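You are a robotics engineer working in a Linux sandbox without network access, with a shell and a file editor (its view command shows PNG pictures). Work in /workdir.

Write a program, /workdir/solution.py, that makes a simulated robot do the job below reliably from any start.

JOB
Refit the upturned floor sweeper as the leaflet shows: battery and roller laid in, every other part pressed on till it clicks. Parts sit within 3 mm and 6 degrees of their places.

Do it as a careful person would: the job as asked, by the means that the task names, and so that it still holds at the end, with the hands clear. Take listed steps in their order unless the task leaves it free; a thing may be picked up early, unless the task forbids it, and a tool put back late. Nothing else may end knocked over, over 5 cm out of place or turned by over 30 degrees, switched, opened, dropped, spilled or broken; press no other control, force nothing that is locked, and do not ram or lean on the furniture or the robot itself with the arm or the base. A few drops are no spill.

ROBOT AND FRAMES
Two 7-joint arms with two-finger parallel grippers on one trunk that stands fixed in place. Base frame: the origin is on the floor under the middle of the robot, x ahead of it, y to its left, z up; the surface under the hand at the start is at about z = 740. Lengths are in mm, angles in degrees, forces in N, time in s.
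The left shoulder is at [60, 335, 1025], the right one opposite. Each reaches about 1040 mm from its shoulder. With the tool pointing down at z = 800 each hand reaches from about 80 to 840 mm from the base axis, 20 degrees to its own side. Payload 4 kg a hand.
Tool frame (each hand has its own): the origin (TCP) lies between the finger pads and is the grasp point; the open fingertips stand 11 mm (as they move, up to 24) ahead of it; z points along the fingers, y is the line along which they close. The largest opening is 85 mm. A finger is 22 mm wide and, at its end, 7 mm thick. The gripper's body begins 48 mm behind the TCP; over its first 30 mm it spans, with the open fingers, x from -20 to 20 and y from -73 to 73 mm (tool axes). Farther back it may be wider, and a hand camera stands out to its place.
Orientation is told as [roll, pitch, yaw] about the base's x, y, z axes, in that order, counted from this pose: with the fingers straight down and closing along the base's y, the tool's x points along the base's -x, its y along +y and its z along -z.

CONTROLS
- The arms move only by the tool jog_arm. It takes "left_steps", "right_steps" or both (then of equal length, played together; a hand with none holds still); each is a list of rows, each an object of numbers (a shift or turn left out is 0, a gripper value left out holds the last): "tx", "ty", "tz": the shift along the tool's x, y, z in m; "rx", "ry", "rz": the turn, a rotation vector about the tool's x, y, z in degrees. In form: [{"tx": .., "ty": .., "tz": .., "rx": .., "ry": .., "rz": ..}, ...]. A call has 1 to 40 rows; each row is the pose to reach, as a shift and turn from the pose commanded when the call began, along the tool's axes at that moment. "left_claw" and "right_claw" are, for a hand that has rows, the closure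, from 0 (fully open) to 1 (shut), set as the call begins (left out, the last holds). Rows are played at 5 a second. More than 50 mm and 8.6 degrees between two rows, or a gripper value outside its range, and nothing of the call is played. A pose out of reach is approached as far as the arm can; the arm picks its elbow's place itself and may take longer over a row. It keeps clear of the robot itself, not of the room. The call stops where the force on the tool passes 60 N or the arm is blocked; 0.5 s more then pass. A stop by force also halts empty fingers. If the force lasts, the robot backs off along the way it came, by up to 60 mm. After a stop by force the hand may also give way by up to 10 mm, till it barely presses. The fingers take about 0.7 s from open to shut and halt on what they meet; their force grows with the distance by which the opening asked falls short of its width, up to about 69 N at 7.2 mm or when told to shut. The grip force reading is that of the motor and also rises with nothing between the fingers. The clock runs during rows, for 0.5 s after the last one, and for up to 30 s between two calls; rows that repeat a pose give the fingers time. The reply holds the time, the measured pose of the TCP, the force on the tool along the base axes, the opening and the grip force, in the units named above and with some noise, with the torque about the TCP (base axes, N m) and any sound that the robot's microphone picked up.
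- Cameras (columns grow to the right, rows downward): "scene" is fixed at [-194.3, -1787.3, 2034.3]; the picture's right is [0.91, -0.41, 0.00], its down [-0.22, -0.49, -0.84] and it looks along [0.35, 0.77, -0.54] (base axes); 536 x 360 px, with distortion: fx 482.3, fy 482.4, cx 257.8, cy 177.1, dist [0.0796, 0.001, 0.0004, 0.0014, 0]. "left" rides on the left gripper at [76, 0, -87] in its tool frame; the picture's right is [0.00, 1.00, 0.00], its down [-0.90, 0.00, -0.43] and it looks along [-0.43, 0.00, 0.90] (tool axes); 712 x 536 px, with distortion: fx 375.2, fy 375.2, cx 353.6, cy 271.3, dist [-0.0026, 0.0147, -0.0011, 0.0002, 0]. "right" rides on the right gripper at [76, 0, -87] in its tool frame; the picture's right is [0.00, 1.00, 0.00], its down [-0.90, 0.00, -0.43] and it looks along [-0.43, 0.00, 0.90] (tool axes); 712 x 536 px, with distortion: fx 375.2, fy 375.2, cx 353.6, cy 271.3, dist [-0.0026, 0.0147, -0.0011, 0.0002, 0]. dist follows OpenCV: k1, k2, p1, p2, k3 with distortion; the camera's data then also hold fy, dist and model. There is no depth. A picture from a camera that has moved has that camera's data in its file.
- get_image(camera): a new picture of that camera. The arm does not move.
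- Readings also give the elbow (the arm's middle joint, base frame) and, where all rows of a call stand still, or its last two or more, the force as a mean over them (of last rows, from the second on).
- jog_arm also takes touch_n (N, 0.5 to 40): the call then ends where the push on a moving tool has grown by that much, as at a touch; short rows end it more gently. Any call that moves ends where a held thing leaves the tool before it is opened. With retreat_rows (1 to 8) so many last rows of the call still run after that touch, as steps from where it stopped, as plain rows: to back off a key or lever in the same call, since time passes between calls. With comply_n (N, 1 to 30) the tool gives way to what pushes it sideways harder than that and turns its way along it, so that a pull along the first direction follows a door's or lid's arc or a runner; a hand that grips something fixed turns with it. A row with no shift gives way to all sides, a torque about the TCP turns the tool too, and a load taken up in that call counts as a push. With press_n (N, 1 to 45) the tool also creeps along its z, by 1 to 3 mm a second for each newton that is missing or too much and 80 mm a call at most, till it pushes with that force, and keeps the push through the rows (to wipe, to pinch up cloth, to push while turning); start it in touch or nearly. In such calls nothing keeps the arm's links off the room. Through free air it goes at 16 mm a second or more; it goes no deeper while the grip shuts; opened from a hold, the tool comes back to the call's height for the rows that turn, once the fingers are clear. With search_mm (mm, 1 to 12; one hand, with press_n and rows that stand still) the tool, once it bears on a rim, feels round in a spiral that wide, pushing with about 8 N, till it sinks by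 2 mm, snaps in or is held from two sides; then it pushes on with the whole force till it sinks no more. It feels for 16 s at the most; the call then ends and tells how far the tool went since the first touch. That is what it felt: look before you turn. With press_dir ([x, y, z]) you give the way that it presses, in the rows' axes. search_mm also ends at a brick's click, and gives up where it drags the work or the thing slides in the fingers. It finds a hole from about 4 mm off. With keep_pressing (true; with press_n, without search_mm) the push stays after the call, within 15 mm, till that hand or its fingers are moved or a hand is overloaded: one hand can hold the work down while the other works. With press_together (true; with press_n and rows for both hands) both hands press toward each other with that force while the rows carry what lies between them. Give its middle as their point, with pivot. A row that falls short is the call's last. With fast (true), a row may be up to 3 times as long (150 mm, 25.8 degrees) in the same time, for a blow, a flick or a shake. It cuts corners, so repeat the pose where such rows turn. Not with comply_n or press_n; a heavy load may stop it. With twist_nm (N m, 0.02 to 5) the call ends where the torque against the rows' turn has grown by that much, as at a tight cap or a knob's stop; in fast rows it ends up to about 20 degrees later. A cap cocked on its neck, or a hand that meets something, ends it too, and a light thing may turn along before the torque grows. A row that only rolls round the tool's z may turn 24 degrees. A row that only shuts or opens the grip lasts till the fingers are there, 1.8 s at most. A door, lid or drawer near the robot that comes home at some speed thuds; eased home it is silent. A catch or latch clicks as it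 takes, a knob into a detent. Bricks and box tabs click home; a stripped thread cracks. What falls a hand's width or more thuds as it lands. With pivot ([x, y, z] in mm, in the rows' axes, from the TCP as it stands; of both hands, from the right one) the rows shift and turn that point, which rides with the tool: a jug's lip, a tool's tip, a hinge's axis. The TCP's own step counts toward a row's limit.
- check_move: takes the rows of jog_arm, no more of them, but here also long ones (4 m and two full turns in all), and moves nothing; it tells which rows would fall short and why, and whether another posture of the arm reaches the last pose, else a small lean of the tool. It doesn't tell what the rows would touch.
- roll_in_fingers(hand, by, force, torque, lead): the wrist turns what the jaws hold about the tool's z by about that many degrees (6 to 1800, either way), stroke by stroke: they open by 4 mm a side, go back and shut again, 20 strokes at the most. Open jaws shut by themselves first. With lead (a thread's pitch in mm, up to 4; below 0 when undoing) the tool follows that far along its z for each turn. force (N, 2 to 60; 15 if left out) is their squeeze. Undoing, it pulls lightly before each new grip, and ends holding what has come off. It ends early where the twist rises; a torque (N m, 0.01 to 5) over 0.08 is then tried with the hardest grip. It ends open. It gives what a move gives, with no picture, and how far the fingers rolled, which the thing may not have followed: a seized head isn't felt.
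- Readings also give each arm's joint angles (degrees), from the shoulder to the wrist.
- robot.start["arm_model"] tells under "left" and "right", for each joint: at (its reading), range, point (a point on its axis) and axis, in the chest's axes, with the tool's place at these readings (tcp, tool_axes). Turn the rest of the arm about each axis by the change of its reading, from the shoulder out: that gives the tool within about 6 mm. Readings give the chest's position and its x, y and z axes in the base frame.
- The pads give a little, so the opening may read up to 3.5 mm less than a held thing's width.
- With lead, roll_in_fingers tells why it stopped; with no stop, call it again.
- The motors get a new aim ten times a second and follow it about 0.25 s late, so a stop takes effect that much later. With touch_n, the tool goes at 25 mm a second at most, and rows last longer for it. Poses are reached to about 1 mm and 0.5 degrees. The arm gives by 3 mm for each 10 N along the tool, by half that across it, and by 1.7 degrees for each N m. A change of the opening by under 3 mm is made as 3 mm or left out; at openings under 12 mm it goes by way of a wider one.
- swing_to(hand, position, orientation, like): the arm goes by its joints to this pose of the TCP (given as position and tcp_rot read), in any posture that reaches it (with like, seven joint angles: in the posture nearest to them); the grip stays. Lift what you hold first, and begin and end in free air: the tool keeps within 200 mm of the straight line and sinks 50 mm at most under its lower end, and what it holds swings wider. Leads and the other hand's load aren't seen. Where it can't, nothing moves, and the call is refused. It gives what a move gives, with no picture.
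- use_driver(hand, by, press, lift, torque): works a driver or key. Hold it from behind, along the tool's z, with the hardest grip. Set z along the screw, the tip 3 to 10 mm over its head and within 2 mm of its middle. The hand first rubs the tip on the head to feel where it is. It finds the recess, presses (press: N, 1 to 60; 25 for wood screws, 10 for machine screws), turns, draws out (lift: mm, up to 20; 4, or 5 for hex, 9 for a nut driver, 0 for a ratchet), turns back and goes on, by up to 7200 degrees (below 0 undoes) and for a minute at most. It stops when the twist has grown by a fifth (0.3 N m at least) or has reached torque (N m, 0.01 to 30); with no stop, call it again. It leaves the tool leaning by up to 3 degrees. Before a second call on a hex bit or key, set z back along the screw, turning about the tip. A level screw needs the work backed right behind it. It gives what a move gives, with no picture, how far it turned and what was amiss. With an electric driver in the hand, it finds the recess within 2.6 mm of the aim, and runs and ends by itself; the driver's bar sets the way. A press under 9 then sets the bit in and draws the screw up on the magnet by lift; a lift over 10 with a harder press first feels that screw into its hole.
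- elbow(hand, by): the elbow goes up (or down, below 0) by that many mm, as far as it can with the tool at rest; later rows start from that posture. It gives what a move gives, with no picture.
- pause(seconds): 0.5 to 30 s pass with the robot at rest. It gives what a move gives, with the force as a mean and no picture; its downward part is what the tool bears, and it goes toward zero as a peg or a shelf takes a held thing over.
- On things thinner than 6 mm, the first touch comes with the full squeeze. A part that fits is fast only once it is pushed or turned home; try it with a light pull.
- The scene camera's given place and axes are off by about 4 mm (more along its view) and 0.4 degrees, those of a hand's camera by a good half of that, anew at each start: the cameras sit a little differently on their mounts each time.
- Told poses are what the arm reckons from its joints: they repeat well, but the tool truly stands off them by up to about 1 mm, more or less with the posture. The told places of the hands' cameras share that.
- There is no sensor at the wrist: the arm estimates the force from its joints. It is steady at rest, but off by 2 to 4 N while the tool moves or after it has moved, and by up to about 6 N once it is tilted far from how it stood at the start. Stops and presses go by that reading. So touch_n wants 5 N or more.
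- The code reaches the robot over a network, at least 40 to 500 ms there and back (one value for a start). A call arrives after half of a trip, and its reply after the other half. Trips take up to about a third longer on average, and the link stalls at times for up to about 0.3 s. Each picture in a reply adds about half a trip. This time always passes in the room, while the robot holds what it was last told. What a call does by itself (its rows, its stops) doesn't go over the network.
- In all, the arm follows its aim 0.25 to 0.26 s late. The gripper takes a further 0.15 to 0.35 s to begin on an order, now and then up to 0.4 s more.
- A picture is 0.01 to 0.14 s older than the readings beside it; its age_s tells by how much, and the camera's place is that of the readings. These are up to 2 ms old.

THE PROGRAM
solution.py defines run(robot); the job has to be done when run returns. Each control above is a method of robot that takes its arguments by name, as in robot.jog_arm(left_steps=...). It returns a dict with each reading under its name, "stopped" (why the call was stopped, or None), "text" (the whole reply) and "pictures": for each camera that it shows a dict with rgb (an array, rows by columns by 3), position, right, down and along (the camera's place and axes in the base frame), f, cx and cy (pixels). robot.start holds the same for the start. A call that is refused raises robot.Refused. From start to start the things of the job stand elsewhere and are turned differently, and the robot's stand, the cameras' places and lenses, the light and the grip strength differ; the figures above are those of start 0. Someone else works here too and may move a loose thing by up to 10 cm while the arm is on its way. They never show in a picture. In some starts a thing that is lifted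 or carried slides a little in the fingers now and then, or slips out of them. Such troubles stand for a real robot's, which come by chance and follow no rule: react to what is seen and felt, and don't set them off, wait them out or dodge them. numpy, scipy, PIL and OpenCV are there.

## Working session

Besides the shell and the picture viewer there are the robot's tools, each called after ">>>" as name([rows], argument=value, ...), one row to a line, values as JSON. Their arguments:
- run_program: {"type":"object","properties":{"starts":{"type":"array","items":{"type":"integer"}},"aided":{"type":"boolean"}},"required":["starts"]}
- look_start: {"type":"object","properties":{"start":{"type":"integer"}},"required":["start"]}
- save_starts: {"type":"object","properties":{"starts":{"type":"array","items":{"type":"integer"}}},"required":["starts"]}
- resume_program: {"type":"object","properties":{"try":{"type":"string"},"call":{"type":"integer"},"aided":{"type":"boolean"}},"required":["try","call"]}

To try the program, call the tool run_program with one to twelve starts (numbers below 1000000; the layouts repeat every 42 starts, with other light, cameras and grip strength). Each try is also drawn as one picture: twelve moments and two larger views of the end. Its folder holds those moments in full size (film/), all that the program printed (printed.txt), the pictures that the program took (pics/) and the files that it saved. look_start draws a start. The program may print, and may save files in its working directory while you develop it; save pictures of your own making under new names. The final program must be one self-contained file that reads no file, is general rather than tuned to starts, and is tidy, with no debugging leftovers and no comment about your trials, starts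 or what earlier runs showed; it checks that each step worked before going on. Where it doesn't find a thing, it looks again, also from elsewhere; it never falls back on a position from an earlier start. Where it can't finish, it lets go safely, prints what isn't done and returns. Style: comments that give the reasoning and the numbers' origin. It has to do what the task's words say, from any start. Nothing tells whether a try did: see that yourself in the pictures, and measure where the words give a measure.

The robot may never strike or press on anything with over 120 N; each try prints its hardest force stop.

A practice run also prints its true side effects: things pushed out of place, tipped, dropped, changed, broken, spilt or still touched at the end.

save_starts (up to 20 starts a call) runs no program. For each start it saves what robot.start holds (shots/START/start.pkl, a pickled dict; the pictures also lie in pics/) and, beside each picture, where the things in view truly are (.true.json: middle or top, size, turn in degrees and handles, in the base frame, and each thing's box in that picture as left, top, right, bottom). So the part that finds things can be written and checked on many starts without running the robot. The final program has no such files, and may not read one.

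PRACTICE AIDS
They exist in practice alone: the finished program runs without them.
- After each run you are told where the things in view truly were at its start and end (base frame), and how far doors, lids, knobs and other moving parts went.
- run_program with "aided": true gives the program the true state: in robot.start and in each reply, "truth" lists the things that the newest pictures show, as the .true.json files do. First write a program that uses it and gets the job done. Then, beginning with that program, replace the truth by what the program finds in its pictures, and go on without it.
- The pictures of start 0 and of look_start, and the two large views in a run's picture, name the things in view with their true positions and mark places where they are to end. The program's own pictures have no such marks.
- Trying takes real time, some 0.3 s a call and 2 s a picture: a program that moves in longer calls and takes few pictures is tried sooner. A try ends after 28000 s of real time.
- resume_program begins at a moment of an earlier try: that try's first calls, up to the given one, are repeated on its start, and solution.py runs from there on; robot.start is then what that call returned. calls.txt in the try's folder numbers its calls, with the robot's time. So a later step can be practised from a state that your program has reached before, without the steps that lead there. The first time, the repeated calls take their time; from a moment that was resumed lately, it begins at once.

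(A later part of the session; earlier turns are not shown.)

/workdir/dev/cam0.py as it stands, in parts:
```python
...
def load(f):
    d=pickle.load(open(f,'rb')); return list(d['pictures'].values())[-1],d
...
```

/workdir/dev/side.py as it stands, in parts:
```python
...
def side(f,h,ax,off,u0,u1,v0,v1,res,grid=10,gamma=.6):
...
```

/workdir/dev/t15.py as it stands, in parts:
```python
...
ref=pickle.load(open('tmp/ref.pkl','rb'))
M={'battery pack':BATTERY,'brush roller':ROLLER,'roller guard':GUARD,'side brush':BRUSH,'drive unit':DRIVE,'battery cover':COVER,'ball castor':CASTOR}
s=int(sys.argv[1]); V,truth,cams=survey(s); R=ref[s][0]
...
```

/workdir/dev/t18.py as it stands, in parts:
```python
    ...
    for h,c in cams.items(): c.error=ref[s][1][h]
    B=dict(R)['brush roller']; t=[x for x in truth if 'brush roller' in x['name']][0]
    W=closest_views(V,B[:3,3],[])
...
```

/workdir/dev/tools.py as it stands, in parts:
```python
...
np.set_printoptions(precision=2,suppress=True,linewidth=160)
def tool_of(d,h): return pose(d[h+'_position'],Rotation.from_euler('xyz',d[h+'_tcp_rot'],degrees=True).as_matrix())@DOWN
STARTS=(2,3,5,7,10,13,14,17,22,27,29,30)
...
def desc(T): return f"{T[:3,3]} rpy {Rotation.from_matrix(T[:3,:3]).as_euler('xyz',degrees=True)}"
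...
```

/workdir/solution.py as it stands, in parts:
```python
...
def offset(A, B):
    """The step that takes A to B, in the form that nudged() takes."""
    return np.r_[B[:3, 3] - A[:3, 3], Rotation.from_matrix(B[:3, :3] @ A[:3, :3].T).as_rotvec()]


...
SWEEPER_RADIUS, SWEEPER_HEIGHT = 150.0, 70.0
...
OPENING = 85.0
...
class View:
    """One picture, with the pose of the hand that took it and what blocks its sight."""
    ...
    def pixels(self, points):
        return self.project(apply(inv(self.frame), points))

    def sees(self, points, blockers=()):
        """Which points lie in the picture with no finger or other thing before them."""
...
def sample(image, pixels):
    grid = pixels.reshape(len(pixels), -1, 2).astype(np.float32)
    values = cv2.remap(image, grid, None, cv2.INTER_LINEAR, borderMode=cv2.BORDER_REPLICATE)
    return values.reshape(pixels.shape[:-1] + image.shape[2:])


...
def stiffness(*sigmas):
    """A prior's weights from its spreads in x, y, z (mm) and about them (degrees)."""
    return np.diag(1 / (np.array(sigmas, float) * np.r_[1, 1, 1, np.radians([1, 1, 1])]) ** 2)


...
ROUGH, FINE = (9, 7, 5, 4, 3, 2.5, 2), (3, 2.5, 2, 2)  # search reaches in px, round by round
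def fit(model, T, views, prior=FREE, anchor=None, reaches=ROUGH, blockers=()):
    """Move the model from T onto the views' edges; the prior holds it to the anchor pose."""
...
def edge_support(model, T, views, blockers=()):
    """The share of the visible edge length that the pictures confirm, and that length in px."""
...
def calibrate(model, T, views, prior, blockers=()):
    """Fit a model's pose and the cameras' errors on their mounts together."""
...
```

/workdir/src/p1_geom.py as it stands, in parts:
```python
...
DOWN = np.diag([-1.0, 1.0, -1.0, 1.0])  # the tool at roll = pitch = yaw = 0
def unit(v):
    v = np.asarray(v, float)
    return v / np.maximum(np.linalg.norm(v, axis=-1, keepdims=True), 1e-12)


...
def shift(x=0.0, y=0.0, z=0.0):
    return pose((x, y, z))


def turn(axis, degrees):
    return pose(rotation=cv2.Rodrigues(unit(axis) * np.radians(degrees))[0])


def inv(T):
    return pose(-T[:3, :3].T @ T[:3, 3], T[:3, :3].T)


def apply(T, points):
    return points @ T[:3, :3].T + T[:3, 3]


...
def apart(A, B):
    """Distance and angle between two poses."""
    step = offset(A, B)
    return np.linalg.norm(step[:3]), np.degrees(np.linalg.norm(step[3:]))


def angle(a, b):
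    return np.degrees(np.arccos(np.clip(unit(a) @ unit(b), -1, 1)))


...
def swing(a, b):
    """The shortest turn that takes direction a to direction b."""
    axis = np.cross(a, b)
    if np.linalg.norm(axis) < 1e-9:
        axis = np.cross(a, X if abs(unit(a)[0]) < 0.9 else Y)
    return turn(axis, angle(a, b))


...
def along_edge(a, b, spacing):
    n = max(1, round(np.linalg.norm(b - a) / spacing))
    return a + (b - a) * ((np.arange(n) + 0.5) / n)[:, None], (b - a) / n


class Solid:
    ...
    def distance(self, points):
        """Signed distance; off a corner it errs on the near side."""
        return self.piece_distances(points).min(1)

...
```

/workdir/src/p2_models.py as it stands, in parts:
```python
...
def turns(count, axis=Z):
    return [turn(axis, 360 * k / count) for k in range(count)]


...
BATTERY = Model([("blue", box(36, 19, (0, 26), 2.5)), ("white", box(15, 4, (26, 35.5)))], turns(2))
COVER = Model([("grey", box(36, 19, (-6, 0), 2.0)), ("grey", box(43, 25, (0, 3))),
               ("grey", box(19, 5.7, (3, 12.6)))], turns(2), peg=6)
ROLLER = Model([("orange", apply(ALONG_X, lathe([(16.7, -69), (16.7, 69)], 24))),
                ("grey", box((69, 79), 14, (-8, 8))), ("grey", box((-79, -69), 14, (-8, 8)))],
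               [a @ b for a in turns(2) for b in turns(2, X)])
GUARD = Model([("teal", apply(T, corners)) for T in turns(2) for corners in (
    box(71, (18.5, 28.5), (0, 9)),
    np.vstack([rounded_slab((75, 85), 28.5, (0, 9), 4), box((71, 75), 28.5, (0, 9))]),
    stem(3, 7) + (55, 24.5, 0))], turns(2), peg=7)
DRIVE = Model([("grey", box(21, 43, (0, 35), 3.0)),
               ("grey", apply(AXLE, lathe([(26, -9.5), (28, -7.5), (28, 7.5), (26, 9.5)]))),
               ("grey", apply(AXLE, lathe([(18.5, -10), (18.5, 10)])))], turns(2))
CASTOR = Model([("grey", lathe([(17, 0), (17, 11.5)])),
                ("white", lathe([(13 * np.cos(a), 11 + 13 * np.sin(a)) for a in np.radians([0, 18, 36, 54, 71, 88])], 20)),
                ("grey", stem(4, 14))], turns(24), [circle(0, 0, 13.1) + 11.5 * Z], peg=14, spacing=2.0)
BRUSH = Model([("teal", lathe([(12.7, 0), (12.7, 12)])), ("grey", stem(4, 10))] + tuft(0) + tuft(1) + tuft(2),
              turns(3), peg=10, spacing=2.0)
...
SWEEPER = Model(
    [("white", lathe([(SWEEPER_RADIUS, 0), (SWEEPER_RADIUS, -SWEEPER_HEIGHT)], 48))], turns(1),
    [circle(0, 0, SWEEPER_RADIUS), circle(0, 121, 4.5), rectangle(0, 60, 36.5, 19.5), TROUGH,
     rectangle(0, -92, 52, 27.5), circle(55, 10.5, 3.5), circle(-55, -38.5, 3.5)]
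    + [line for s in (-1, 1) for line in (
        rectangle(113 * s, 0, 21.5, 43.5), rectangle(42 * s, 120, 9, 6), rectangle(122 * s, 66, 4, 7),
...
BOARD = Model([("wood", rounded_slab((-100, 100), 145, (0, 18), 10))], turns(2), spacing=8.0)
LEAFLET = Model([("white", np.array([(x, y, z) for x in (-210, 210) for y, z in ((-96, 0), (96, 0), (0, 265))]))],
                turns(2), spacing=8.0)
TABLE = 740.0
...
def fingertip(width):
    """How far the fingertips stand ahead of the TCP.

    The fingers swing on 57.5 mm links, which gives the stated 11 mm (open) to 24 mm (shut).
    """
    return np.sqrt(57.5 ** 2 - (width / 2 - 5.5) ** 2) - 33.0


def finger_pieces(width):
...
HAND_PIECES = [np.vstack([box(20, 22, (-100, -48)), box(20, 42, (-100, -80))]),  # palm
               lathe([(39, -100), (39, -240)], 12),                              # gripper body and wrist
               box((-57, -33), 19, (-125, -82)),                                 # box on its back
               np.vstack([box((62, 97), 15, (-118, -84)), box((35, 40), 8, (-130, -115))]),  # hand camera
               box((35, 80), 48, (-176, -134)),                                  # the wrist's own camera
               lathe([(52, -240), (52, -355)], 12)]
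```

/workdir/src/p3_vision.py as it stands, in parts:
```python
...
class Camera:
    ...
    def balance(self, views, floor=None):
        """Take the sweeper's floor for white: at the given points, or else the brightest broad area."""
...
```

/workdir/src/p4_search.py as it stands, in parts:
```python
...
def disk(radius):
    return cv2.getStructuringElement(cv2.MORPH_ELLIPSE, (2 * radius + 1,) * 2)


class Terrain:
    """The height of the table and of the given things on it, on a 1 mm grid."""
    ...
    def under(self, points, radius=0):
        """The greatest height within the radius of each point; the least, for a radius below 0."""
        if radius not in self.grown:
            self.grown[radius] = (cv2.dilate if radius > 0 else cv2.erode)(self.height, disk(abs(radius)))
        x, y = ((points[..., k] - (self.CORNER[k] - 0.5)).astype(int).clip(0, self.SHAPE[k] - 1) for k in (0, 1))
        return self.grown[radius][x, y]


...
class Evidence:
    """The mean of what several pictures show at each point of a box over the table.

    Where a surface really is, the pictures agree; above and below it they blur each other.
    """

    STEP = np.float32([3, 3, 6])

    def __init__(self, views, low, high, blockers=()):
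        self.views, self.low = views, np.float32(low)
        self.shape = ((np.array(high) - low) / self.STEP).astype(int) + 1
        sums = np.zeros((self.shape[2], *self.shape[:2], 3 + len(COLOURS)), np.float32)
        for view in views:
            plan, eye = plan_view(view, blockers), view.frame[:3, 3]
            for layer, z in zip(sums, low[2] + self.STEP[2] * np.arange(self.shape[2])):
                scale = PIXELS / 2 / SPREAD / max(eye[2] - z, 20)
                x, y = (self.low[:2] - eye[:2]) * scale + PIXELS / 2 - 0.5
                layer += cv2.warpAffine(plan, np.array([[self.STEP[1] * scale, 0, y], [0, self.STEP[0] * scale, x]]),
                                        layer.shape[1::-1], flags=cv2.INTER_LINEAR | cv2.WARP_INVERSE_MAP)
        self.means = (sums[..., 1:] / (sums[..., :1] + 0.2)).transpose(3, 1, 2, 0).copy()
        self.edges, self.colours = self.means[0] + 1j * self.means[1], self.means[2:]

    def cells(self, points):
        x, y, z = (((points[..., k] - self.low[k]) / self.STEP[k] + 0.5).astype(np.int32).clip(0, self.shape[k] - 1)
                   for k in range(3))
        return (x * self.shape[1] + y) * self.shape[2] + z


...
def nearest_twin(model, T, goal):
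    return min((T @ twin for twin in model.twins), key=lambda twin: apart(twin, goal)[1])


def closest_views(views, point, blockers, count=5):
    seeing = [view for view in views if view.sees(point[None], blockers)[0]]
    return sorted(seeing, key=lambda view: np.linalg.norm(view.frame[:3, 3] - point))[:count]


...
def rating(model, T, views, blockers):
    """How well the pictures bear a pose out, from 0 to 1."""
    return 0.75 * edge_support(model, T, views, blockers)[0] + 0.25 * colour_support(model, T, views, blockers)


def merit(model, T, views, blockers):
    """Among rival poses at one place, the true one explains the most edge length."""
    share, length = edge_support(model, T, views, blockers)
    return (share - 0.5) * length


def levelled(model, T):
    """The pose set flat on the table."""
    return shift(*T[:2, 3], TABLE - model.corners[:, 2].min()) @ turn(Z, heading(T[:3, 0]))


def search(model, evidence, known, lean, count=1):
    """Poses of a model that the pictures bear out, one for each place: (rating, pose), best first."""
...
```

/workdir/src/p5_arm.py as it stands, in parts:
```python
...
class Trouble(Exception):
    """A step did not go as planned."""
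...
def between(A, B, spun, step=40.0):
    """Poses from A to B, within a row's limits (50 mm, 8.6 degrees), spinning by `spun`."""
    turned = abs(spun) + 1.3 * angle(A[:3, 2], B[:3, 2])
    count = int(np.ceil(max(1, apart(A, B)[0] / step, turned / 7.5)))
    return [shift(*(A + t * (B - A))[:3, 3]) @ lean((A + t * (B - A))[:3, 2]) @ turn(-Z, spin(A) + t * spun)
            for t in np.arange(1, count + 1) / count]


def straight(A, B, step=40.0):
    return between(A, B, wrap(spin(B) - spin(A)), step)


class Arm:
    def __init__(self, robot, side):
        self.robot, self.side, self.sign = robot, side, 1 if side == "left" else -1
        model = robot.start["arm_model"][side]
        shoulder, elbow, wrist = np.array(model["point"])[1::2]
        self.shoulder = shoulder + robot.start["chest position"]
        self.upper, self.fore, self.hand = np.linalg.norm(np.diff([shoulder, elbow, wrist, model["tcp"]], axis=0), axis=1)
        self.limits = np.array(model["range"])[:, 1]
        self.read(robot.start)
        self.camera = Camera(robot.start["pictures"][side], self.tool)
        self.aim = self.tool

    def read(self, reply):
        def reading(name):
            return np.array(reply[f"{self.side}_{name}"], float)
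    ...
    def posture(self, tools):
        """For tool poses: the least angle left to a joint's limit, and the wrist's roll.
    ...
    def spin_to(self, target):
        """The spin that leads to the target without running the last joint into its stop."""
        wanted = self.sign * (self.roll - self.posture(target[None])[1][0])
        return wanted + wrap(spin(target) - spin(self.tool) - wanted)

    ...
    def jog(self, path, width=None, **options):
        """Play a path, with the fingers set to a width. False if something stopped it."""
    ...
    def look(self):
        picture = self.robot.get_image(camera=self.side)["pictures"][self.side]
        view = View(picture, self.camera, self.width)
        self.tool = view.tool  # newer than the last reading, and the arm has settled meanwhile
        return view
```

```bash
cd /workdir && cat > src/p0_head.py <<'EOF'
import functools
import itertools
from dataclasses import dataclass, field

import cv2
import numpy as np
from scipy.linalg import block_diag
from scipy.spatial import ConvexHull
from scipy.spatial.transform import Rotation
EOF
cat > src/p6_grips.py <<'EOF'


# ----------------------------------------------------------------------------
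# Grips: where the fingers can take a part, and where the hand then has room.
# ----------------------------------------------------------------------------
GAP = 4.0  # between pad and part while the fingers go in or out


def cloud(pieces, spacing):
    """The corners of convex pieces, and points on their edges about `spacing` apart."""
    corners, between_corners = [], []
    for hull in map(ConvexHull, pieces):
        corners.append(hull.points[hull.vertices])
        for triangle in hull.points[hull.simplices]:
            between_corners += [along_edge(a, b, spacing / 2)[0] for a, b in zip(triangle, np.roll(triangle, 1, 0))]
    points = np.vstack(corners + between_corners)
    return np.float32(points[np.unique(np.round(points / spacing), axis=0, return_index=True)[1]])


@functools.cache
def hand_cloud(width):
    """Points on the fingers' ends, and on the rest of the hand."""
    pieces = finger_pieces(width)
    return cloud(pieces[:2] + pieces[5:7], 5), cloud(pieces[2:5] + pieces[7:] + HAND_PIECES, 16)


def clearance(poses, points, terrain, radius):
    """For each pose, the least height of the points over the terrain around them."""
    poses = np.float32(poses)
    world = (poses[:, :3, :3].reshape(-1, 3) @ points.T).reshape(len(poses), 3, len(points)) + poses[:, :3, 3:]
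    return (world[:, 2] - terrain.under(world.swapaxes(1, 2), radius)).min(1)


def room(tools, width, terrain):
    """How far the hand could sink at each pose, less 1 mm for the fingers' ends and 6 for the rest."""
    ends, rest = hand_cloud(round(width))
    spare = clearance(tools, ends, terrain, 2) - 1
    free = spare >= 0
    spare[free] = np.minimum(spare[free], clearance(tools[free], rest, terrain, 12) - 6)
    return spare


@dataclass(eq=False)
class Part:
    """A kind of part: its seats in the sweeper's frame, and how it can be handled."""

    name: str
    model: Model
    seats: list
    pinches: list            # middle, closing direction and width of each pair of opposite faces
    rests: list              # directions that can point up when it stands on the bare mat
    clicks: bool = True
    drop: float = 0.0        # from how high over its seat it has to slide in, as the fingers can't follow
    twins: list = None       # turns that make no difference in its seat; by default the model's
    lookalikes: list = ()    # moves to poses that a distant picture hardly tells from the true one

    def __post_init__(self):
        self.twins = np.array(self.twins or self.model.twins)

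    @functools.cached_property
    def grips(self):
        """The tool's poses in the part's frame, with the width and the cost of each."""
        surface = np.vstack([self.model.points, self.model.patches, self.model.corners])
        plane = np.array([(x, 0, z) for x in np.arange(-45, 45, 1.5) for z in np.arange(-45, 45, 1.5)])
        grips = []
        for middle, axis, width in self.pinches:
            frame = shift(*middle) @ swing(Y, axis)
            touched = [plane[abs(self.model.distance(apply(frame, plane + side * width / 2 * Y))) < 0.3] for side in (1, -1)]
            for slant in range(0, 360, 15):
                x, y, z = apply(inv(frame @ turn(Y, slant)), surface).T
                contacts = [apply(turn(Y, -slant), points) for points in touched]
                weight = apply(inv(frame @ turn(Y, slant)), self.model.middle)
                ranked = []
                for aside, depth in itertools.product((0, -7, 7), (-4, 0, 1.5, 3, 4.5, 7, 10, 13, 17, 22)):
                    # A finger is 22 wide, up to 13 thick and 38 long; behind it the links spread out.
                    in_way = (abs(x - aside) < 12) & (abs(y) > width / 2 + 0.6) & (abs(y) < width / 2 + GAP + 14) & (z < depth + 1)
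                    pads = [c[(abs(c[:, 0] - aside) < 10) & (c[:, 2] < depth - 0.5) & (c[:, 2] > depth - 35)] for c in contacts]
                    area = 1.5 ** 2 * min(map(len, pads))
                    if area > 12 and not (in_way | (abs(x - aside) < 24) & (z < depth - 40)).any():
                        lever = np.linalg.norm((np.vstack(pads).mean(0) - weight)[::2])
                        ranked.append((150 / area + lever / 20 + abs(aside) / 10, aside, depth))
                for cost, aside, depth in ranked:
                    # A shallower grip is only worth keeping if no other one is as shallow and better.
                    if all(other[0] >= cost for other in ranked if other[1] == aside and other[2] < depth):
                        grips += [(frame @ turn(Y, slant) @ shift(aside, 0, depth - fingertip(width)) @ flip, width, cost)
                                  for flip in turns(2)]
        return tuple(map(np.array, zip(*grips)))

    def holds(self, T, arms, terrain):
        """For the part at T: the cost of each grip, by arm, twin and grip. It is infinite where it can't be."""
        grips, widths, _ = self.grips
        tools = ((T @ self.twins)[:, None] @ grips).reshape(-1, 4, 4)
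        costs = np.full((len(arms), len(tools)), np.inf)
        for width in set(widths):
            index = np.flatnonzero((np.tile(widths, len(self.twins)) == width) & (tools[:, 2, 2] < -0.45))
            costs[:, index] = strain(tools[index], width, arms, terrain)
        return costs.reshape(len(arms), len(self.twins), -1)


def strain(tools, width, arms, terrain):
    """What it costs each arm to stand at each tool pose: lean, lack of room and joints near their limits."""
    spare = room(tools, width + 2 * GAP, terrain)
    free = np.flatnonzero(spare >= 0)
    spare = np.minimum(spare[free], room(tools[free], width, terrain))
    costs = np.full((len(arms), len(tools)), np.inf)
    for row, arm in zip(costs, arms):
        margin, roll = arm.posture(tools[free])
        cost = (6 * (1 + tools[free, 2, 2]) + 2 * abs(tools[free, 2, 1]) + 1 / (1 + spare.clip(0))
                + (20 - margin).clip(0) / 5 + (roll / 200) ** 2)
        row[free] = np.where((margin > 2) & (spare >= 0), cost, np.inf)
    return costs


def flip(height):
    return shift(z=2 * height) @ turn(X, 180)


SLANTS = [turn(X, 30 * k)[:3, 2] for k in range(6)]  # the roller rests and is gripped on twelve flats
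PARTS = [  # in the leaflet's order
    Part("battery", BATTERY, [shift(0, 60, -42)],
         [((0, 0, 31), Y, 8), ((0, 0, 31), X, 30), ((0, 0, 13), Y, 38), ((0, 0, 13), X, 72), ((0, 0, 17.75), Z, 35.5)],
         [Z, Y, X], clicks=False),
    Part("battery cover", COVER, [shift(0, 60, 0)],
         [((0, 0, 8), Y, 11.4), ((0, 0, 8), X, 38), ((0, 0, 1.5), Y, 50), ((0, 0, -3), Y, 38)], [Z]),
    Part("roller", ROLLER, [shift(0, -14, -8)],
         [((x, 0, 0), axis, 33.4) for axis in SLANTS for x in (0, -30, 30)], SLANTS,
         clicks=False, drop=11, twins=turns(2, X), lookalikes=turns(12, X)[1:6]),
    Part("roller guard", GUARD, [shift(0, -14, 0)],
         [((0, 0, 4.5), Y, 57), ((35, 0, 4.5), Y, 57), ((0, 23.5, 4.5), Y, 10)], [Z], lookalikes=[flip(4.5)]),
    Part("drive unit", DRIVE, [shift(side * 113, 0, -35) for side in (1, -1)],
         [((0, 0, 46), X, 20), ((0, 0, 20), X, 42), ((0, 0, 30.5), Z, 61), ((0, 0, 37), Y, 55.4)], [Z, Y, X]),
    Part("ball castor", CASTOR, [shift(0, 121, 0)], [((0, 0, 5.75), Y, 34)], [unit((1, 0, 1))],
         lookalikes=[shift(z=6) @ turn(axis, 14) @ shift(z=-6) for axis in (X, Y, -X, -Y)]),
    Part("side brush", BRUSH, [shift(side * 90, 88, 0) for side in (1, -1)], [((0, 0, 6), X, 25.4)], []),
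]
EOF
cat > dev/t19.py <<'EOF'
exec(open('/workdir/dev/tools.py').read())
class R: start=pickle.load(open('/workdir/shots/0/start.pkl','rb'))
arms=[Arm(R,s) for s in('left','right')]
print([len(c) for c in hand_cloud(30)])
ref=pickle.load(open('tmp/ref.pkl','rb'))
S=levelled(SWEEPER,ref[29][0][0][1])
t=time.time(); ter=Terrain([(SWEEPER,S)]); print(time.time()-t)
for r in(2,12,15): t=time.time(); ter.under(np.zeros((1,3)),r); print(r,time.time()-t)
for p in PARTS:
    t=time.time(); G,w,c=p.grips; t1=time.time()
    h=p.holds(shift(z=p.drop)@S@p.seats[0],arms,ter); tot=h+c
    print(p.name,len(G),{float(x):(int((w==x).sum()),round(float(c[w==x].min()),1)) for x in set(w)},round(t1-t,2),round(time.time()-t1,2),np.isfinite(h).sum((1,2)))
    for a in(0,1):
        k,b=np.unravel_index(tot[a].argmin(),tot[a].shape); print('    ',round(tot[a,k,b],1),round(c[b],1),w[b],desc(S@p.seats[0]@p.twins[k]@G[b]@DOWN))
EOF
OMP_NUM_THREADS=1 python dev/t19.py
```

```text
[242, 586]
0.008185148239135742
2 0.009220123291015625
12 0.05045294761657715
15 0.0763542652130127
battery 2732 {35.5: (544, 1.1), 38.0: (808, 0.5), 8.0: (74, 1.8), 72.0: (1254, 0.4), 30.0: (52, 3.4)} 0.26 0.17 [34 42]
     3.5 3.4 30.0 [604.56 -33.12 819.71] rpy [   0.      0.   -175.95]
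     3.5 3.4 30.0 [604.56 -33.12 819.71] rpy [   0.      0.   -175.95]
battery cover 948 {50.0: (810, 1.3), 11.4: (76, 1.3), 38.0: (62, 2.0)} 0.15 0.09 [178 202]
     1.5 1.3 11.4 [604.56 -33.12 839.5 ] rpy [ 0.    0.   94.05]
     1.6 1.3 11.4 [604.56 -33.12 839.5 ] rpy [  0.     0.   -85.95]
roller 7470 {33.4: (7470, 1.5)} 0.82 0.09 [44 88]
     6.0 4.1 33.4 [676.25   2.03 823.9 ] rpy [ 0.    0.   94.05]
     3.6 2.6 33.4 [678.37 -27.89 823.9 ] rpy [  0.     0.   -85.95]
roller guard 2096 {57.0: (1400, 0.7), 10.0: (696, 0.7)} 0.18 0.09 [190 264]
     2.8 1.8 10 [654.48 -23.23 838.16] rpy [-0.   15.   94.05]
     2.1 1.6 10 [654.93 -29.55 837.5 ] rpy [  0.     0.   -85.95]
drive unit 906 {42.0: (282, 0.7), 20.0: (256, 1.4), 61.0: (362, 1.2), 55.4: (6, 6.5)} 0.17 0.14 [224 178]
     1.6 1.4 20.0 [656.42  83.84 838.32] rpy [   0.      0.   -175.95]
     2.1 1.6 20.0 [651.3   83.47 840.15] rpy [   0.     15.   -175.95]
ball castor 1264 {34.0: (1264, 1.5)} 0.08 0.13 [1696 1766]
     2.7 2.4 34 [543.71 -37.44 836.09] rpy [  0.    -0.   154.05]
     2.7 2.4 34 [543.71 -37.44 836.09] rpy [   0.      0.   -160.95]
side brush 206 {25.4: (206, 3.1)} 0.04 0.02 [56 54]
     4.9 4.2 25.4 [563.28  54.18 835.55] rpy [   0.      0.   -175.95]
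     4.9 4.2 25.4 [563.28  54.18 835.55] rpy [   0.      0.   -175.95]
```

```bash
cd /workdir && python - <<'EOF'
s=open('/workdir/src/p6_grips.py').read()
s=s.replace("lever = np.linalg.norm((np.vstack(pads).mean(0) - weight)[::2])","lever = np.linalg.norm(np.vstack(pads).mean(0) - weight)")
s=s.replace("    drop: float = 0.0        # from how high over its seat it has to slide in, as the fingers can't follow","    drops: tuple = (0,)      # heights over its seat from which it may slide in, where the fingers can't follow")
s=s.replace("[Z, Y, X], clicks=False),","[Z, Y, X], clicks=False, drops=(0, 8, 16)),").replace("drop=11,","drops=(11,),")
s+='''

PICK = 8.0  # the cost of one more pick, on the scale of the costs of grips and postures


def route(part, start, seat, spots, arms, terrain):
    """The first leg of the cheapest way from a pose to the seat: (arm, grip's index, goal of the part).

    Where no grip suits both ends, the part is set down on the mat in between, turned as needed.
    """
    quality = part.grips[2]

    def holds(T):
        return part.holds(T, arms, terrain)

    first = holds(start)
    goals = [shift(z=drop) @ seat for drop in part.drops]
    arrivals = np.array([holds(goal).min(1) + drop / 4 for goal, drop in zip(goals, part.drops)])
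    if (first.min(1) + quality + arrivals).min() > 2 * PICK:
        lying = [shift(*spot) @ turn(Z, yaw) @ swing(up, Z) @ shift(*-part.model.middle)
                 for spot in spots for up in part.rests for yaw in range(0, 360, 30)]
        lying = [shift(z=TABLE - apply(T, part.model.corners)[:, 2].min()) @ T for T in lying]
        if lying:
            there = np.array([holds(T).min(1) for T in lying])
            onward = arrivals.min(0)
            for _ in range(3):
                through = there + (there + quality + onward).min((1, 2), keepdims=True) + PICK
                onward = np.minimum(onward, through.min(0))
            goals, arrivals = goals + lying, np.vstack([arrivals, through])
    total = first.min(1) + quality + arrivals
    if not np.isfinite(total.min()):
        raise Trouble("no grip leads to its seat")
    goal, arm, grip = np.unravel_index(total.argmin(), total.shape)
    return arms[arm], part.twins[first[arm, :, grip].argmin()] @ part.grips[0][grip], part.grips[1][grip], goals[goal], total.min()
'''
open('/workdir/src/p6_grips.py','w').write(s)
EOF
cat > dev/t20.py <<'EOF'
exec(open('/workdir/dev/tools.py').read())
class R: start=pickle.load(open('/workdir/shots/0/start.pkl','rb'))
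arms=[Arm(R,s) for s in('left','right')]
ref=pickle.load(open('tmp/ref.pkl','rb'))
M={'battery pack':0,'battery cover':1,'brush roller':2,'roller guard':3,'drive unit':4,'ball castor':5,'side brush':6}
for s in map(int,sys.argv[1:]):
    Rf=ref[s][0]; S=levelled(SWEEPER,Rf[0][1])
    fix=[(SWEEPER,S)]+[(BOARD,levelled(BOARD,T)) for n,T in Rf if n.endswith('board')]
    tl=[x for x in ref[s][2] if 'leaflet' in x['name']]
    if tl: fix.append((LEAFLET,shift(*tl[0]['centre'][:2],740)@turn(Z,tl[0]['yaw'])))
    items=sorted([[PARTS[M[n]],T] for n,T in Rf if n in M],key=lambda a:PARTS.index(a[0]))
    spots=[(500,S[1,3]+470,0),(620,S[1,3]+470,0),(500,S[1,3]-470,0),(620,S[1,3]-470,0)]
    print(s,S[:2,3])
    for it in items:
        p,T=it; seat=min((S@x for x in p.seats),key=lambda x:apart(x,T)[0]); line=''
        ter=Terrain(fix+[(q.model,B) for q,B in items if B is not T]); t=time.time()
        for k in range(4):
            try: arm,G,w,goal,c=route(p,T,seat,spots,arms,ter)
            except Trouble as e: line+=' NONE'; break
            line+=f" [{arm.side[0]} w{w:.0f} tilt{angle((T@G)[:3,2],-Z):.0f} c{c:.1f} -> {'seat' if apart(goal,seat)[0]<20 else goal[2,:3].round(1)}]"
            T=goal
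            if apart(goal,seat)[0]<20: break
        it[1]=seat
        print('  ',p.name,line,round(time.time()-t,1))
EOF
export OMP_NUM_THREADS=1; (python dev/t20.py 2 3 7 > tmp/o1.txt 2>&1 &  python dev/t20.py 22 27 29 > tmp/o2.txt 2>&1; wait); cat tmp/o1.txt tmp/o2.txt
```

```text
2 [583.33 -13.8 ]
   battery  [l w30 tilt1 c3.5 -> seat] 0.6
   battery cover  [r w11 tilt0 c2.0 -> seat] 0.3
   roller  [l w33 tilt31 c8.8 -> seat] 1.0
   roller guard  [r w57 tilt1 c2.5 -> seat] 0.3
   drive unit  [l w61 tilt30 c22.1 -> [0. 1. 0.]] [r w20 tilt30 c7.5 -> seat] 1.7
   drive unit  [r w20 tilt0 c2.2 -> seat] 0.1
   ball castor  [l w34 tilt46 c18.5 -> [0.7 0.  0.7]] [l w34 tilt30 c4.7 -> seat] 4.0
   side brush  [l w25 tilt0 c5.5 -> seat] 0.1
   side brush  [r w25 tilt2 c5.9 -> seat] 0.1
3 [571.81 -22.55]
   battery  [l w30 tilt0 c3.5 -> seat] 0.1
   battery cover  [r w11 tilt1 c2.0 -> seat] 0.1
   roller  [l w33 tilt14 c6.5 -> seat] 0.2
   roller guard  [r w57 tilt0 c2.2 -> seat] 0.1
   drive unit  [l w61 tilt30 c21.8 -> [0. 1. 0.]] [r w20 tilt60 c7.0 -> seat] 1.4
   drive unit  [r w61 tilt30 c21.9 -> [0. 1. 0.]] [l w20 tilt60 c6.6 -> seat] 1.4
   ball castor  [l w34 tilt46 c18.4 -> [0.7 0.  0.7]] [l w34 tilt30 c4.7 -> seat] 3.9
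   side brush  [l w25 tilt0 c5.3 -> seat] 0.1
   side brush  [r w25 tilt1 c5.5 -> seat] 0.1
7 [610.31 -33.04]
   battery  [l w30 tilt16 c5.5 -> seat] 0.1
   battery cover  [r w11 tilt1 c1.9 -> seat] 0.1
   roller  [l w33 tilt2 c6.5 -> seat] 0.2
   roller guard  [r w57 tilt13 c2.7 -> seat] 0.1
   drive unit  [r w61 tilt29 c21.6 -> [0. 1. 0.]] [l w20 tilt60 c6.6 -> seat] 1.5
   drive unit  [r w61 tilt30 c21.4 -> [0. 1. 0.]] [l w20 tilt60 c6.6 -> seat] 1.5
   ball castor  [l w34 tilt16 c4.8 -> seat] 0.3
   side brush  [l w25 tilt2 c6.6 -> seat] 0.1
   side brush  [r w25 tilt2 c6.0 -> seat] 0.1
22 [543.2 110.8]
   battery  [l w30 tilt1 c3.5 -> seat] 0.5
   battery cover  [r w11 tilt16 c2.9 -> seat] 0.3
   roller  [l w33 tilt2 c6.3 -> seat] 1.0
   roller guard  [r w57 tilt0 c2.3 -> seat] 0.3
   drive unit  [l w61 tilt30 c22.2 -> [0. 1. 0.]] [r w20 tilt30 c7.4 -> seat] 1.6
   drive unit  [r w61 tilt30 c23.8 -> [0. 1. 0.]] [r w20 tilt45 c8.9 -> seat] 1.3
   ball castor  [l w34 tilt2 c2.8 -> seat] 0.4
   side brush  [l w25 tilt1 c5.4 -> seat] 0.1
   side brush  [r w25 tilt1 c5.5 -> seat] 0.1
27 [545.81 -16.73]
   battery  [l w30 tilt0 c3.5 -> seat] 0.1
   battery cover  [r w11 tilt1 c2.0 -> seat] 0.1
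   roller  [l w33 tilt13 c6.6 -> seat] 0.1
   roller guard  [r w57 tilt0 c2.6 -> seat] 0.1
   drive unit  [l w61 tilt27 c22.1 -> [0. 1. 0.]] [r w20 tilt60 c6.9 -> seat] 1.4
   drive unit  [r w20 tilt1 c2.2 -> seat] 0.1
   ball castor  [l w34 tilt2 c4.2 -> seat] 0.2
   side brush  [l w25 tilt1 c5.6 -> seat] 0.1
   side brush  [r w25 tilt2 c6.1 -> seat] 0.1
29 [664.41 -28.88]
   battery  [l w30 tilt0 c3.5 -> seat] 0.1
   battery cover  [r w11 tilt0 c2.2 -> seat] 0.1
   roller  [l w33 tilt32 c26.5 -> [ 0.  -0.5 -0.9]] [l w33 tilt30 c10.9 -> seat] 12.2
   roller guard  [r w57 tilt0 c4.3 -> seat] 0.1
   drive unit  [l w61 tilt30 c22.1 -> [0. 1. 0.]] [r w20 tilt60 c7.1 -> seat] 1.3
   drive unit  [r w61 tilt30 c21.5 -> [0. 1. 0.]] [l w20 tilt60 c6.6 -> seat] 1.4
   ball castor  [l w34 tilt4 c3.3 -> seat] 0.3
   side brush  [l w25 tilt2 c5.9 -> seat] 0.1
   side brush  [r w25 tilt2 c6.4 -> seat] 0.1
```

```bash
cd /workdir && python - <<'EOF'
s=open('/workdir/src/p6_grips.py').read()
s=s.replace('''                + (20 - margin).clip(0) / 5 + (roll / 200) ** 2)''','''                + (20 - margin).clip(0) / 5 + (roll / 200) ** 2 + (-arm.sign * tools[free, 1, 3]).clip(0) / 100)''')
s=s.replace("lean, lack of room and joints near their limits.","lean, lack of room, joints near limits, reaching across.")
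s=s.replace('''            there = np.array([holds(T).min(1) for T in lying])''','''            there = np.array([holds(T).min(1) + (apart(start, T)[0] + apart(T, seat)[0]) / 600 for T in lying])''')
s=s.replace(", goals[goal], total.min()",", goals[goal]")
open('/workdir/src/p6_grips.py','w').write(s)
EOF
cat > src/p7_job.py <<'EOF'


# ----------------------------------------------------------------------------
# The job.
# ----------------------------------------------------------------------------
class Lost(Trouble):
    """A part is not where it was thought to be."""


@dataclass(eq=False)
class Item:
    part: Part
    pose: np.ndarray = None                    # where it was last known to be
    views: list = field(default_factory=list)  # pictures that show it there
    seat: np.ndarray = None                    # its place in the sweeper's frame, once it is fitted


# Where the left hand takes pictures of the table, as x, y and yaw; the right hand mirrors it. The fingers
# stay above the leaflet, the tallest thing there.
SURVEY = [(470, 400, 20), (610, 300, 15), (560, 450, 90), (560, 130, 90), (520, 60, 180), (540, 150, 270), (540, 330, 180)]
SURVEY_HEIGHT = 1040
WHOLE_TABLE = (260, -750, TABLE - 6), (1100, 750, TABLE + 90)
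SURE = 0.55  # true poses rate 0.55 to 0.9, wrong ones mostly under 0.45


def chevron(T, views):
    """Which way the V of the roller's blades points: above 0 if, on top, it is toward the roller's +y."""
    total = 0.0
    for view in views:
        points = ROLLER.patches[abs(ROLLER.patches[:, 0]) < 62]
        facing = (unit(points * (0, 1, 1)) * unit(apply(inv(T), view.frame[:3, 3]) - points)).sum(1) > 0.55
        points = points[facing & view.sees(apply(T, points))]
        if len(points):
            along, around = (sum(k * sample(view.rgb, view.pixels(apply(T, points + k * step))).sum(1) for k in (1, -1))
                             for step in (X, unit(np.cross(points, X))))
            total += np.sign(points[:, 0]) @ (along * around)
    return total


def grip_prior(tool, T, width, slack):
    """How firmly a held part is expected to stay as it was gripped: it slides and turns between the pads."""
    axes, pads = tool[:3, :3].T, apply(tool, (fingertip(width) - 5) * Z) - T[:3, 3]
    to_pads = np.block([[axes, axes @ np.cross(pads, np.eye(3))], [np.zeros((3, 3)), axes]])
    return to_pads.T @ stiffness(2 * slack, 0.7, 1.5 * slack, 2, 3 * slack, 2) @ to_pads


class Job:
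    def __init__(self, robot):
        self.robot = robot
        self.arms = [Arm(robot, side) for side in ("left", "right")]
        self.items = [Item(part) for part in PARTS for _ in part.seats]
        self.sweeper, self.fixtures, self.mat = None, [], None

    def things(self, without=None):
        """Everything on the table whose place is known, as (model, pose) pairs."""
        return [(SWEEPER, self.sweeper)] * (self.sweeper is not None) + self.fixtures + [
            (item.part.model, item.pose if item.seat is None else self.sweeper @ item.seat)
            for item in self.items if item is not without and item.pose is not None]

    # Moving about ---------------------------------------------------------
    def travel(self, arm, goal, held=None):
        """Go to the goal over whatever lies between. A held part is carried low, so that a slip does no harm."""
        terrain = Terrain(self.things(held))
        tools = np.array([arm.tool] + between(arm.tool, goal, arm.spin_to(goal), 30))
        floor = tools[:, 2, 3] - self.headroom(arm, tools, terrain, held)
        if held is None:  # the empty hand passes over any part, even one that has been moved
            lowest = np.min([(tools[:, 2, :3] @ points.T).min(1) for points in hand_cloud(OPENING)], 0)
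            floor = np.maximum(floor, TABLE + 110 - lowest)
        floor = np.minimum(np.maximum.accumulate(floor), np.maximum.accumulate(floor[::-1])[::-1])
        steps_off = abs(np.arange(len(tools)) - np.arange(len(tools))[:, None])
        tools[:, 2, 3] = np.maximum(tools[:, 2, 3], (floor - 25 * (steps_off - 1).clip(0)).max(1))
        path = straight(arm.tool, tools[0], 25) + list(tools[1:]) + straight(tools[-1], goal, 25) + [goal]
        self.move(arm, path, held)

    def headroom(self, arm, tools, terrain, held=None):
        """How far the hand and what it holds could sink at each pose, keeping a safe distance for travel."""
        ends, rest = hand_cloud(round(arm.width) if held else OPENING)
        gaps = [clearance(tools, ends, terrain, 12) - 10, clearance(tools, rest, terrain, 20) - 15]
        if held:
            gaps.append(clearance(tools, np.float32(apply(arm.hold, held.part.model.points)), terrain, 12) - 10)
        return np.min(gaps, 0)

    def move(self, arm, path, held=None, **options):
        """Play a path to its end; False if a touch that was asked for ended it."""
        width = arm.width
        arrived = arm.jog(path, **options)
        if held:
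            held.pose, held.views = arm.tool @ arm.hold, []
            if arm.width < width - 3 or "left the tool" in str(arm.reply["stopped"]):
                arm.hold = None
                raise Lost(f"the {held.part.name} slipped out of the fingers")
        if not arrived and not {"touch_n", "press_n"} & set(options):
            raise Trouble(f"the {arm.side} arm did not get through: {arm.reply['stopped']}")
        return arrived

    def park(self, arm):
        goal = shift(380, 480 * arm.sign, 1080) @ turn(Z, 90 * arm.sign) @ DOWN
        if apart(arm.tool, goal)[0] > 30:
            self.travel(arm, goal)

    def use(self, arm):
        self.park(self.arms[arm is self.arms[0]])

    # Finding things -------------------------------------------------------
    def tour(self, stations):
        """Pictures from the stations of both hands."""
        views = []
        for arm in self.arms:
            for x, y, yaw in stations:
                self.travel(arm, shift(x, arm.sign * y, SURVEY_HEIGHT) @ turn(Z, arm.sign * yaw) @ DOWN)
                views.append(arm.look())
            self.park(arm)
        return views

    def survey(self):
        """Find the sweeper, calibrate the cameras on it, then find everything else."""
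        views = [View(self.robot.start["pictures"][arm.side], arm.camera, arm.width) for arm in self.arms]
        views += self.tour(SURVEY[:1]) + self.tour(SURVEY[1:])
        for arm in self.arms:
            arm.camera.balance(views)
        for _ in range(2):  # calibrated cameras tell its front from its back more surely
            T = search(SWEEPER, Evidence(views, *WHOLE_TABLE), [], 0)[0][1]
            T = levelled(SWEEPER, calibrate(SWEEPER, T, views, stiffness(30, 30, 0.5, 0.2, 0.2, 10)))
            for arm in self.arms:
                arm.camera.balance(views, apply(T, SWEEPER.patches[SWEEPER.patch_normals[:, 2] > 0.9]))
        if rating(SWEEPER, T, closest_views(views, T[:3, 3], []), []) < SURE:
            raise Trouble("the sweeper was not found")
        self.sweeper = T
        evidence = Evidence(views, *WHOLE_TABLE, self.things())
        self.mat = evidence.mat()
        for model, count in ((BOARD, 2), (LEAFLET, 1)):
            found = [T for rated, T in search(model, evidence, self.things(), 0, count) if rated > 0.5]
            self.fixtures += [(model, T) for T in sorted(found, key=lambda T: -merit(model, T, views, []))[:count]]
        self.find(self.items, views, *WHOLE_TABLE, hide=(SWEEPER, LEAFLET))

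    def find(self, items, views, low, high, hide=(LEAFLET,)):
        """Search a box for the items. Grey parts come last, when the coloured ones no longer distract."""
        evidence = None
        for part in sorted({item.part for item in items}, key=lambda p: (p.model in (DRIVE, COVER, CASTOR), -p.model.radius)):
            missing = [item for item in items if item.part is part]
            for item in missing:
                item.pose = None
            known = self.things()
            if evidence is None or part.model in (DRIVE, COVER):
                evidence = Evidence(views, low, high, [t for t in known if t[0] in hide or t[0] not in (SWEEPER, BOARD)])
            for item, (rated, T) in zip(missing, search(part.model, evidence, known, 0.15, len(missing))):
                note("found", part.name, rated, T)  # DEV
                if rated > SURE - 0.05:
                    item.views = closest_views(views, apply(T, part.model.middle) + 5 * Z, known)
                    item.pose = T @ turn(Z, 180 * (part.model is ROLLER and chevron(T, item.views) < 0))

    def refit(self, item, view):
        """Measure a part in a close picture. True if it lies as expected."""
        model, known, before = item.part.model, self.things(item), item.pose
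        prior = stiffness(5, 5, 2, 4, 4, 5)
        fits = [fit(model, before @ move, [view], prior, reaches=(14, 11) + ROUGH, blockers=known)
                for move in [np.eye(4), *item.part.lookalikes]]
        T = max(fits, key=lambda T: merit(model, T, [view] + item.views[:2], known))
        rated = rating(model, T, [view], known)
        note("refit", item.part.name, rated, T, apart(before, T))  # DEV
        if rated < SURE - 0.1:
            raise Lost(f"the {item.part.name} is not where it was")
        item.pose, item.views = T, [view] + item.views
        return np.all(np.less(apart(before, T), (12, 15)))

    def refit_sweeper(self, view, blockers):
        """The sweeper's pose as this picture has it, the arm's own small errors included."""
        blockers = blockers + self.things()[1:]
        T = fit(SWEEPER, self.sweeper, [view], stiffness(10, 10, 1.5, 0.5, 0.5, 5), reaches=(14, 11) + ROUGH, blockers=blockers)
        support = edge_support(SWEEPER, T, [view], blockers)[0]
        note("sweeper", support, T, apart(self.sweeper, T))  # DEV
        if support < 0.45:
            raise Trouble("the sweeper is not where it was")
        self.sweeper = levelled(SWEEPER, T)
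        return T

    # Handling a part ------------------------------------------------------
    def spots(self, item):
        """Free places on the mat to set a part down, two on either side."""
        points = self.mat[Terrain(self.things(item)).under(self.mat, 25) == TABLE]
        grid = np.array([(x, y, 0) for x in range(400, 800, 20) for y in range(-620, 640, 20)])
        taken = np.array([p for p in itertools.product(range(300, 900, 10), range(-720, 740, 10))])
        return []

    def pick(self, item, seat):
        """Take the part on the first leg of its way to the seat. Returns the arm and that leg's goal."""
        part, terrain = item.part, Terrain(self.things(item))
        arm, grip, width, goal = route(part, item.pose, self.sweeper @ seat, self.spots(item), self.arms, terrain)
        note("route", part.name, arm.side, width, item.pose @ grip @ DOWN, goal)  # DEV
        self.use(arm)
        above = shift(z=15) @ item.pose @ grip @ shift(z=-35)
        above[2, 3] -= min(0, self.headroom(arm, above[None], Terrain(self.things()))[0])
        self.travel(arm, above)
        if not self.refit(item, arm.look()):
            raise Trouble(f"the {part.name} lies otherwise than planned")
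        tool = item.pose @ grip
        opening = max(min(OPENING, width + 2 * gap) for gap in (GAP, 7, 10)
                      if gap == GAP or room(tool[None], width + 2 * gap, terrain)[0] >= 0)
        before = tool @ shift(z=-30)
        self.move(arm, straight(arm.tool, before, 15) + [before] * 3, width=opening)
        self.move(arm, straight(arm.tool, tool, 5) + [tool], touch_n=10)
        if apart(arm.tool, tool)[0] > 3:
            self.move(arm, straight(arm.tool, before, 15))
            raise Trouble(f"the fingers met something on their way to the {part.name}")
        self.move(arm, [arm.tool], width=0)
        # The pads give by up to 3.5 mm.
        if not -4.5 < arm.width - width < 2.5:
            self.let_go(arm, opening)
            raise Trouble(f"the fingers did not close on the {part.name} as planned")
        arm.hold = inv(grip)
        return arm, goal

    def let_go(self, arm, opening):
        """Open the fingers a little, draw them back, and open them fully."""
        self.move(arm, [arm.tool], width=opening)
        arm.hold = None
        self.move(arm, straight(arm.tool, arm.tool @ shift(z=-35), 12))
        self.move(arm, straight(arm.tool, shift(z=20) @ arm.tool, 12), width=OPENING)

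    def refit_held(self, arm, item, view):
        """Measure how the part sits in the fingers."""
        model, expected = item.part.model, view.tool @ arm.hold
        T = fit(model, expected, [view], grip_prior(view.tool, expected, arm.width, 1), reaches=(14, 11) + ROUGH)
        support = edge_support(model, T, [view])[0]
        note("held", support, offset(arm.hold, inv(view.tool) @ T) * (1, 1, 1, 57.3, 57.3, 57.3))  # DEV
        arm.hold = inv(view.tool) @ T
        item.pose = T

    def carry(self, arm, item, goal, seat):
        """Bring the held part over its goal and line it up there. Returns the tool's pose for the goal."""
        part, terrain = item.part, Terrain(self.things(item))
        tools = goal @ part.twins @ inv(arm.hold)
        spins = np.array([abs(arm.spin_to(tool)) for tool in tools])
        goal = goal @ part.twins[(strain(tools, arm.width, [arm], terrain)[0].clip(0, 100) + spins / 200).argmin()]
        on_sweeper = inv(self.sweeper) @ goal
        surface = TABLE + SWEEPER_HEIGHT * (seat is not None)
        clear = surface - apply(goal, part.model.corners)[:, 2].min()  # the lift at which it just clears the surface
        above = shift(z=clear + 10) @ goal @ inv(arm.hold)
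        above[2, 3] -= min(0, self.headroom(arm, above[None], terrain, item)[0])
        self.travel(arm, above, item)
        for _ in range(3):
            view = arm.look()
            self.refit_held(arm, item, view)
            if seat is not None:
                goal = self.refit_sweeper(view, []) @ on_sweeper
            above = shift(z=clear + 5) @ goal @ inv(arm.hold)
            error = offset(item.pose, goal)
            note("error", error * (1, 1, 1, 57.3, 57.3, 57.3))  # DEV
            self.move(arm, straight(arm.tool, above, 5) + [above] * 2, item)
            if seat is None or (np.linalg.norm(error[:2]) < 0.7 and np.linalg.norm(error[3:]) < 0.02):
                break
        return goal @ inv(arm.hold)

    def fit_part(self, item, seat):
        """One leg of a part's way: pick it up, then set it down turned or put it into its seat."""
        arm, goal = self.pick(item, seat)
        last = apart(goal, self.sweeper @ seat)[0] < 20
        tool = self.carry(arm, item, goal, seat if last else None)
        self.move(arm, straight(arm.tool, tool, 3) + [tool], item, touch_n=8)
        note("down", offset(arm.tool, tool))  # DEV
        if last and item.part.clicks:
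            self.move(arm, [arm.tool] * 8, item, press_n=30, press_dir=-Z)
            note("pressed", offset(arm.tool, tool))  # DEV
        self.let_go(arm, arm.width + 2 * GAP + 1)
        item.pose = tool @ inv(tool) @ item.pose
        if last:
            item.pose = self.sweeper @ seat @ inv(seat) @ inv(self.sweeper) @ item.pose
            view = arm.look()
            self.refit(item, view)
            S = self.refit_sweeper(view, [])
            note("result", offset(np.eye(4), nearest_twin(item.part.model, inv(S @ seat) @ item.pose, np.eye(4))) * (1, 1, 1, 57.3, 57.3, 57.3))  # DEV
            item.seat = seat

    def run(self):
        self.survey()
        for item in self.items:
            taken = [other.seat for other in self.items if other.part is item.part]
            seat = min((s for s in item.part.seats if not any(s is t for t in taken)),
                       key=lambda s: apart(self.sweeper @ s, item.pose)[0])
            for _ in range(3):
                try:
                    self.fit_part(item, seat)
                except Trouble as trouble:
                    note("TROUBLE", trouble)  # DEV
                    return
                if item.seat is not None:
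                    break
        for arm in self.arms:
            self.park(arm)


def run(robot):
    robot = Logged(robot)  # DEV
    Job(robot).run()
EOF
python - <<'EOF'
s=open('/workdir/src/p7_job.py').read()
a=s.index('        points = self.mat['); b=s.index('    def pick(')
s=s[:a]+'''        terrain, spots = Terrain(self.things(item)), []
        points, edge = self.mat
        free = np.minimum(edge, cv2.distanceTransform(np.uint8(terrain.height == TABLE), cv2.DIST_L2, 3)[
            tuple((points[:, :2] - terrain.CORNER).astype(int).T)]) - item.part.model.radius
        for arm in self.arms:
            worth = free.clip(None, 70) - np.linalg.norm(points[:, :2] - (540, 400 * arm.sign), axis=1) / 8
            for _ in range(2):
                best = np.where(free > 15, worth, -np.inf).argmax()
                if free[best] > 15:
                    spots.append(points[best])
                    free[np.linalg.norm(points - points[best], axis=1) < 100] = 0
        return spots

'''+s[b:]
open('/workdir/src/p7_job.py','w').write(s)
s=open('/workdir/src/p4_search.py').read()
s=s.replace('''    def cells(self, points):''','''    def mat(self):
        """The points where the bare mat shows, and how far it stretches around each."""
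        bare = self.colours[COLOURS.index("mat"), ..., round((TABLE - self.low[2]) / self.STEP[2])] > 0.4
        bare = cv2.morphologyEx(np.uint8(bare), cv2.MORPH_CLOSE, disk(2))
        around = cv2.distanceTransform(np.pad(bare, 1), cv2.DIST_L2, 3)[1:-1, 1:-1] * self.STEP[0]
        return np.c_[np.argwhere(bare) * self.STEP[:2] + self.low[:2], np.zeros(bare.sum())], around[bare > 0]

    def cells(self, points):''')
open('/workdir/src/p4_search.py','w').write(s)
s=open('/workdir/src/p5_arm.py').read()
s=s.replace("        self.aim = self.tool\n\n    def read","        self.aim = self.tool\n        self.hold = None  # the pose of the part that it holds, in the tool's frame\n\n    def read")
open('/workdir/src/p5_arm.py','w').write(s)
EOF
cat > dev/log.py <<'EOF'


import pickle, time as _time
_LOG = []
def _fmt(a):
    if isinstance(a, np.ndarray) and a.shape == (4, 4):
        return f"<{np.round(a[:3,3],1).tolist()} {np.round(Rotation.from_matrix(a[:3,:3]).as_euler('xyz',degrees=True),1).tolist()}>"
    if isinstance(a, (np.ndarray, tuple)): return str(np.round(np.array(a, float), 1).tolist())
    if isinstance(a, (float, np.floating)): return f"{a:.2f}"
    return str(a)
def note(*a):
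    if not _LOG: return
    _LOG[0].write("# " + " ".join(map(_fmt, a)) + "\n"); _LOG[0].flush()
class Logged:
    def __init__(self, robot):
        self._r, self.start, self.Refused, self._n = robot, robot.start, robot.Refused, 0
        _LOG[:] = [open("log.txt", "w")]
    def __getattr__(self, name):
        def call(**k):
            r = getattr(self._r, name)(**k); self._n += 1
            side = "left" if "left_steps" in k or k.get("camera") == "left" or k.get("hand") == "left" else "right"
            line = f"{self._n} {name} {side[0]} " + " ".join(f"{a}={len(v) if a.endswith('steps') else _fmt(tuple(v)) if isinstance(v, list) else _fmt(v)}" for a, v in k.items()).replace("left_", "").replace("right_", "")
            if side + "_position" in r:
                line += f" t={r['time']} p={r[side+'_position']} r={r[side+'_tcp_rot']} F={r[side+'_contact_force']} w={r[side+'_width']} el={r[side+'_elbow'][2]:.0f}"
            extra = {a: v for a, v in r.items() if a not in self.start and a not in ("truth",)}
            if r.get("stopped"): line += f" STOP {r['stopped']}"
            if extra: line += f" {extra}"
            if name == "check_move": line += r["text"]
            if name == "get_image":
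                pickle.dump((side, r["pictures"][side], r.get("truth")), open(f"v{self._n}.pkl", "wb"))
            _LOG[0].write(line + "\n"); _LOG[0].flush()
            return r
        return call
EOF
cat > dev/build.sh <<'EOF'
#!/bin/bash
# dev build: with logging; "final": without
cd /workdir
if [ "$1" = final ]; then cat src/p*.py | grep -v '# DEV$' > solution.py; else cat src/p*.py dev/log.py $1 > solution.py; fi
python -m pyflakes solution.py 2>/dev/null; python -c "compile(open('solution.py').read(),'s','exec')"; wc -l solution.py
EOF
chmod +x dev/build.sh; echo 'def note(*a): pass' >> dev/tools.py; dev/build.sh
```

```text
1402 solution.py
```

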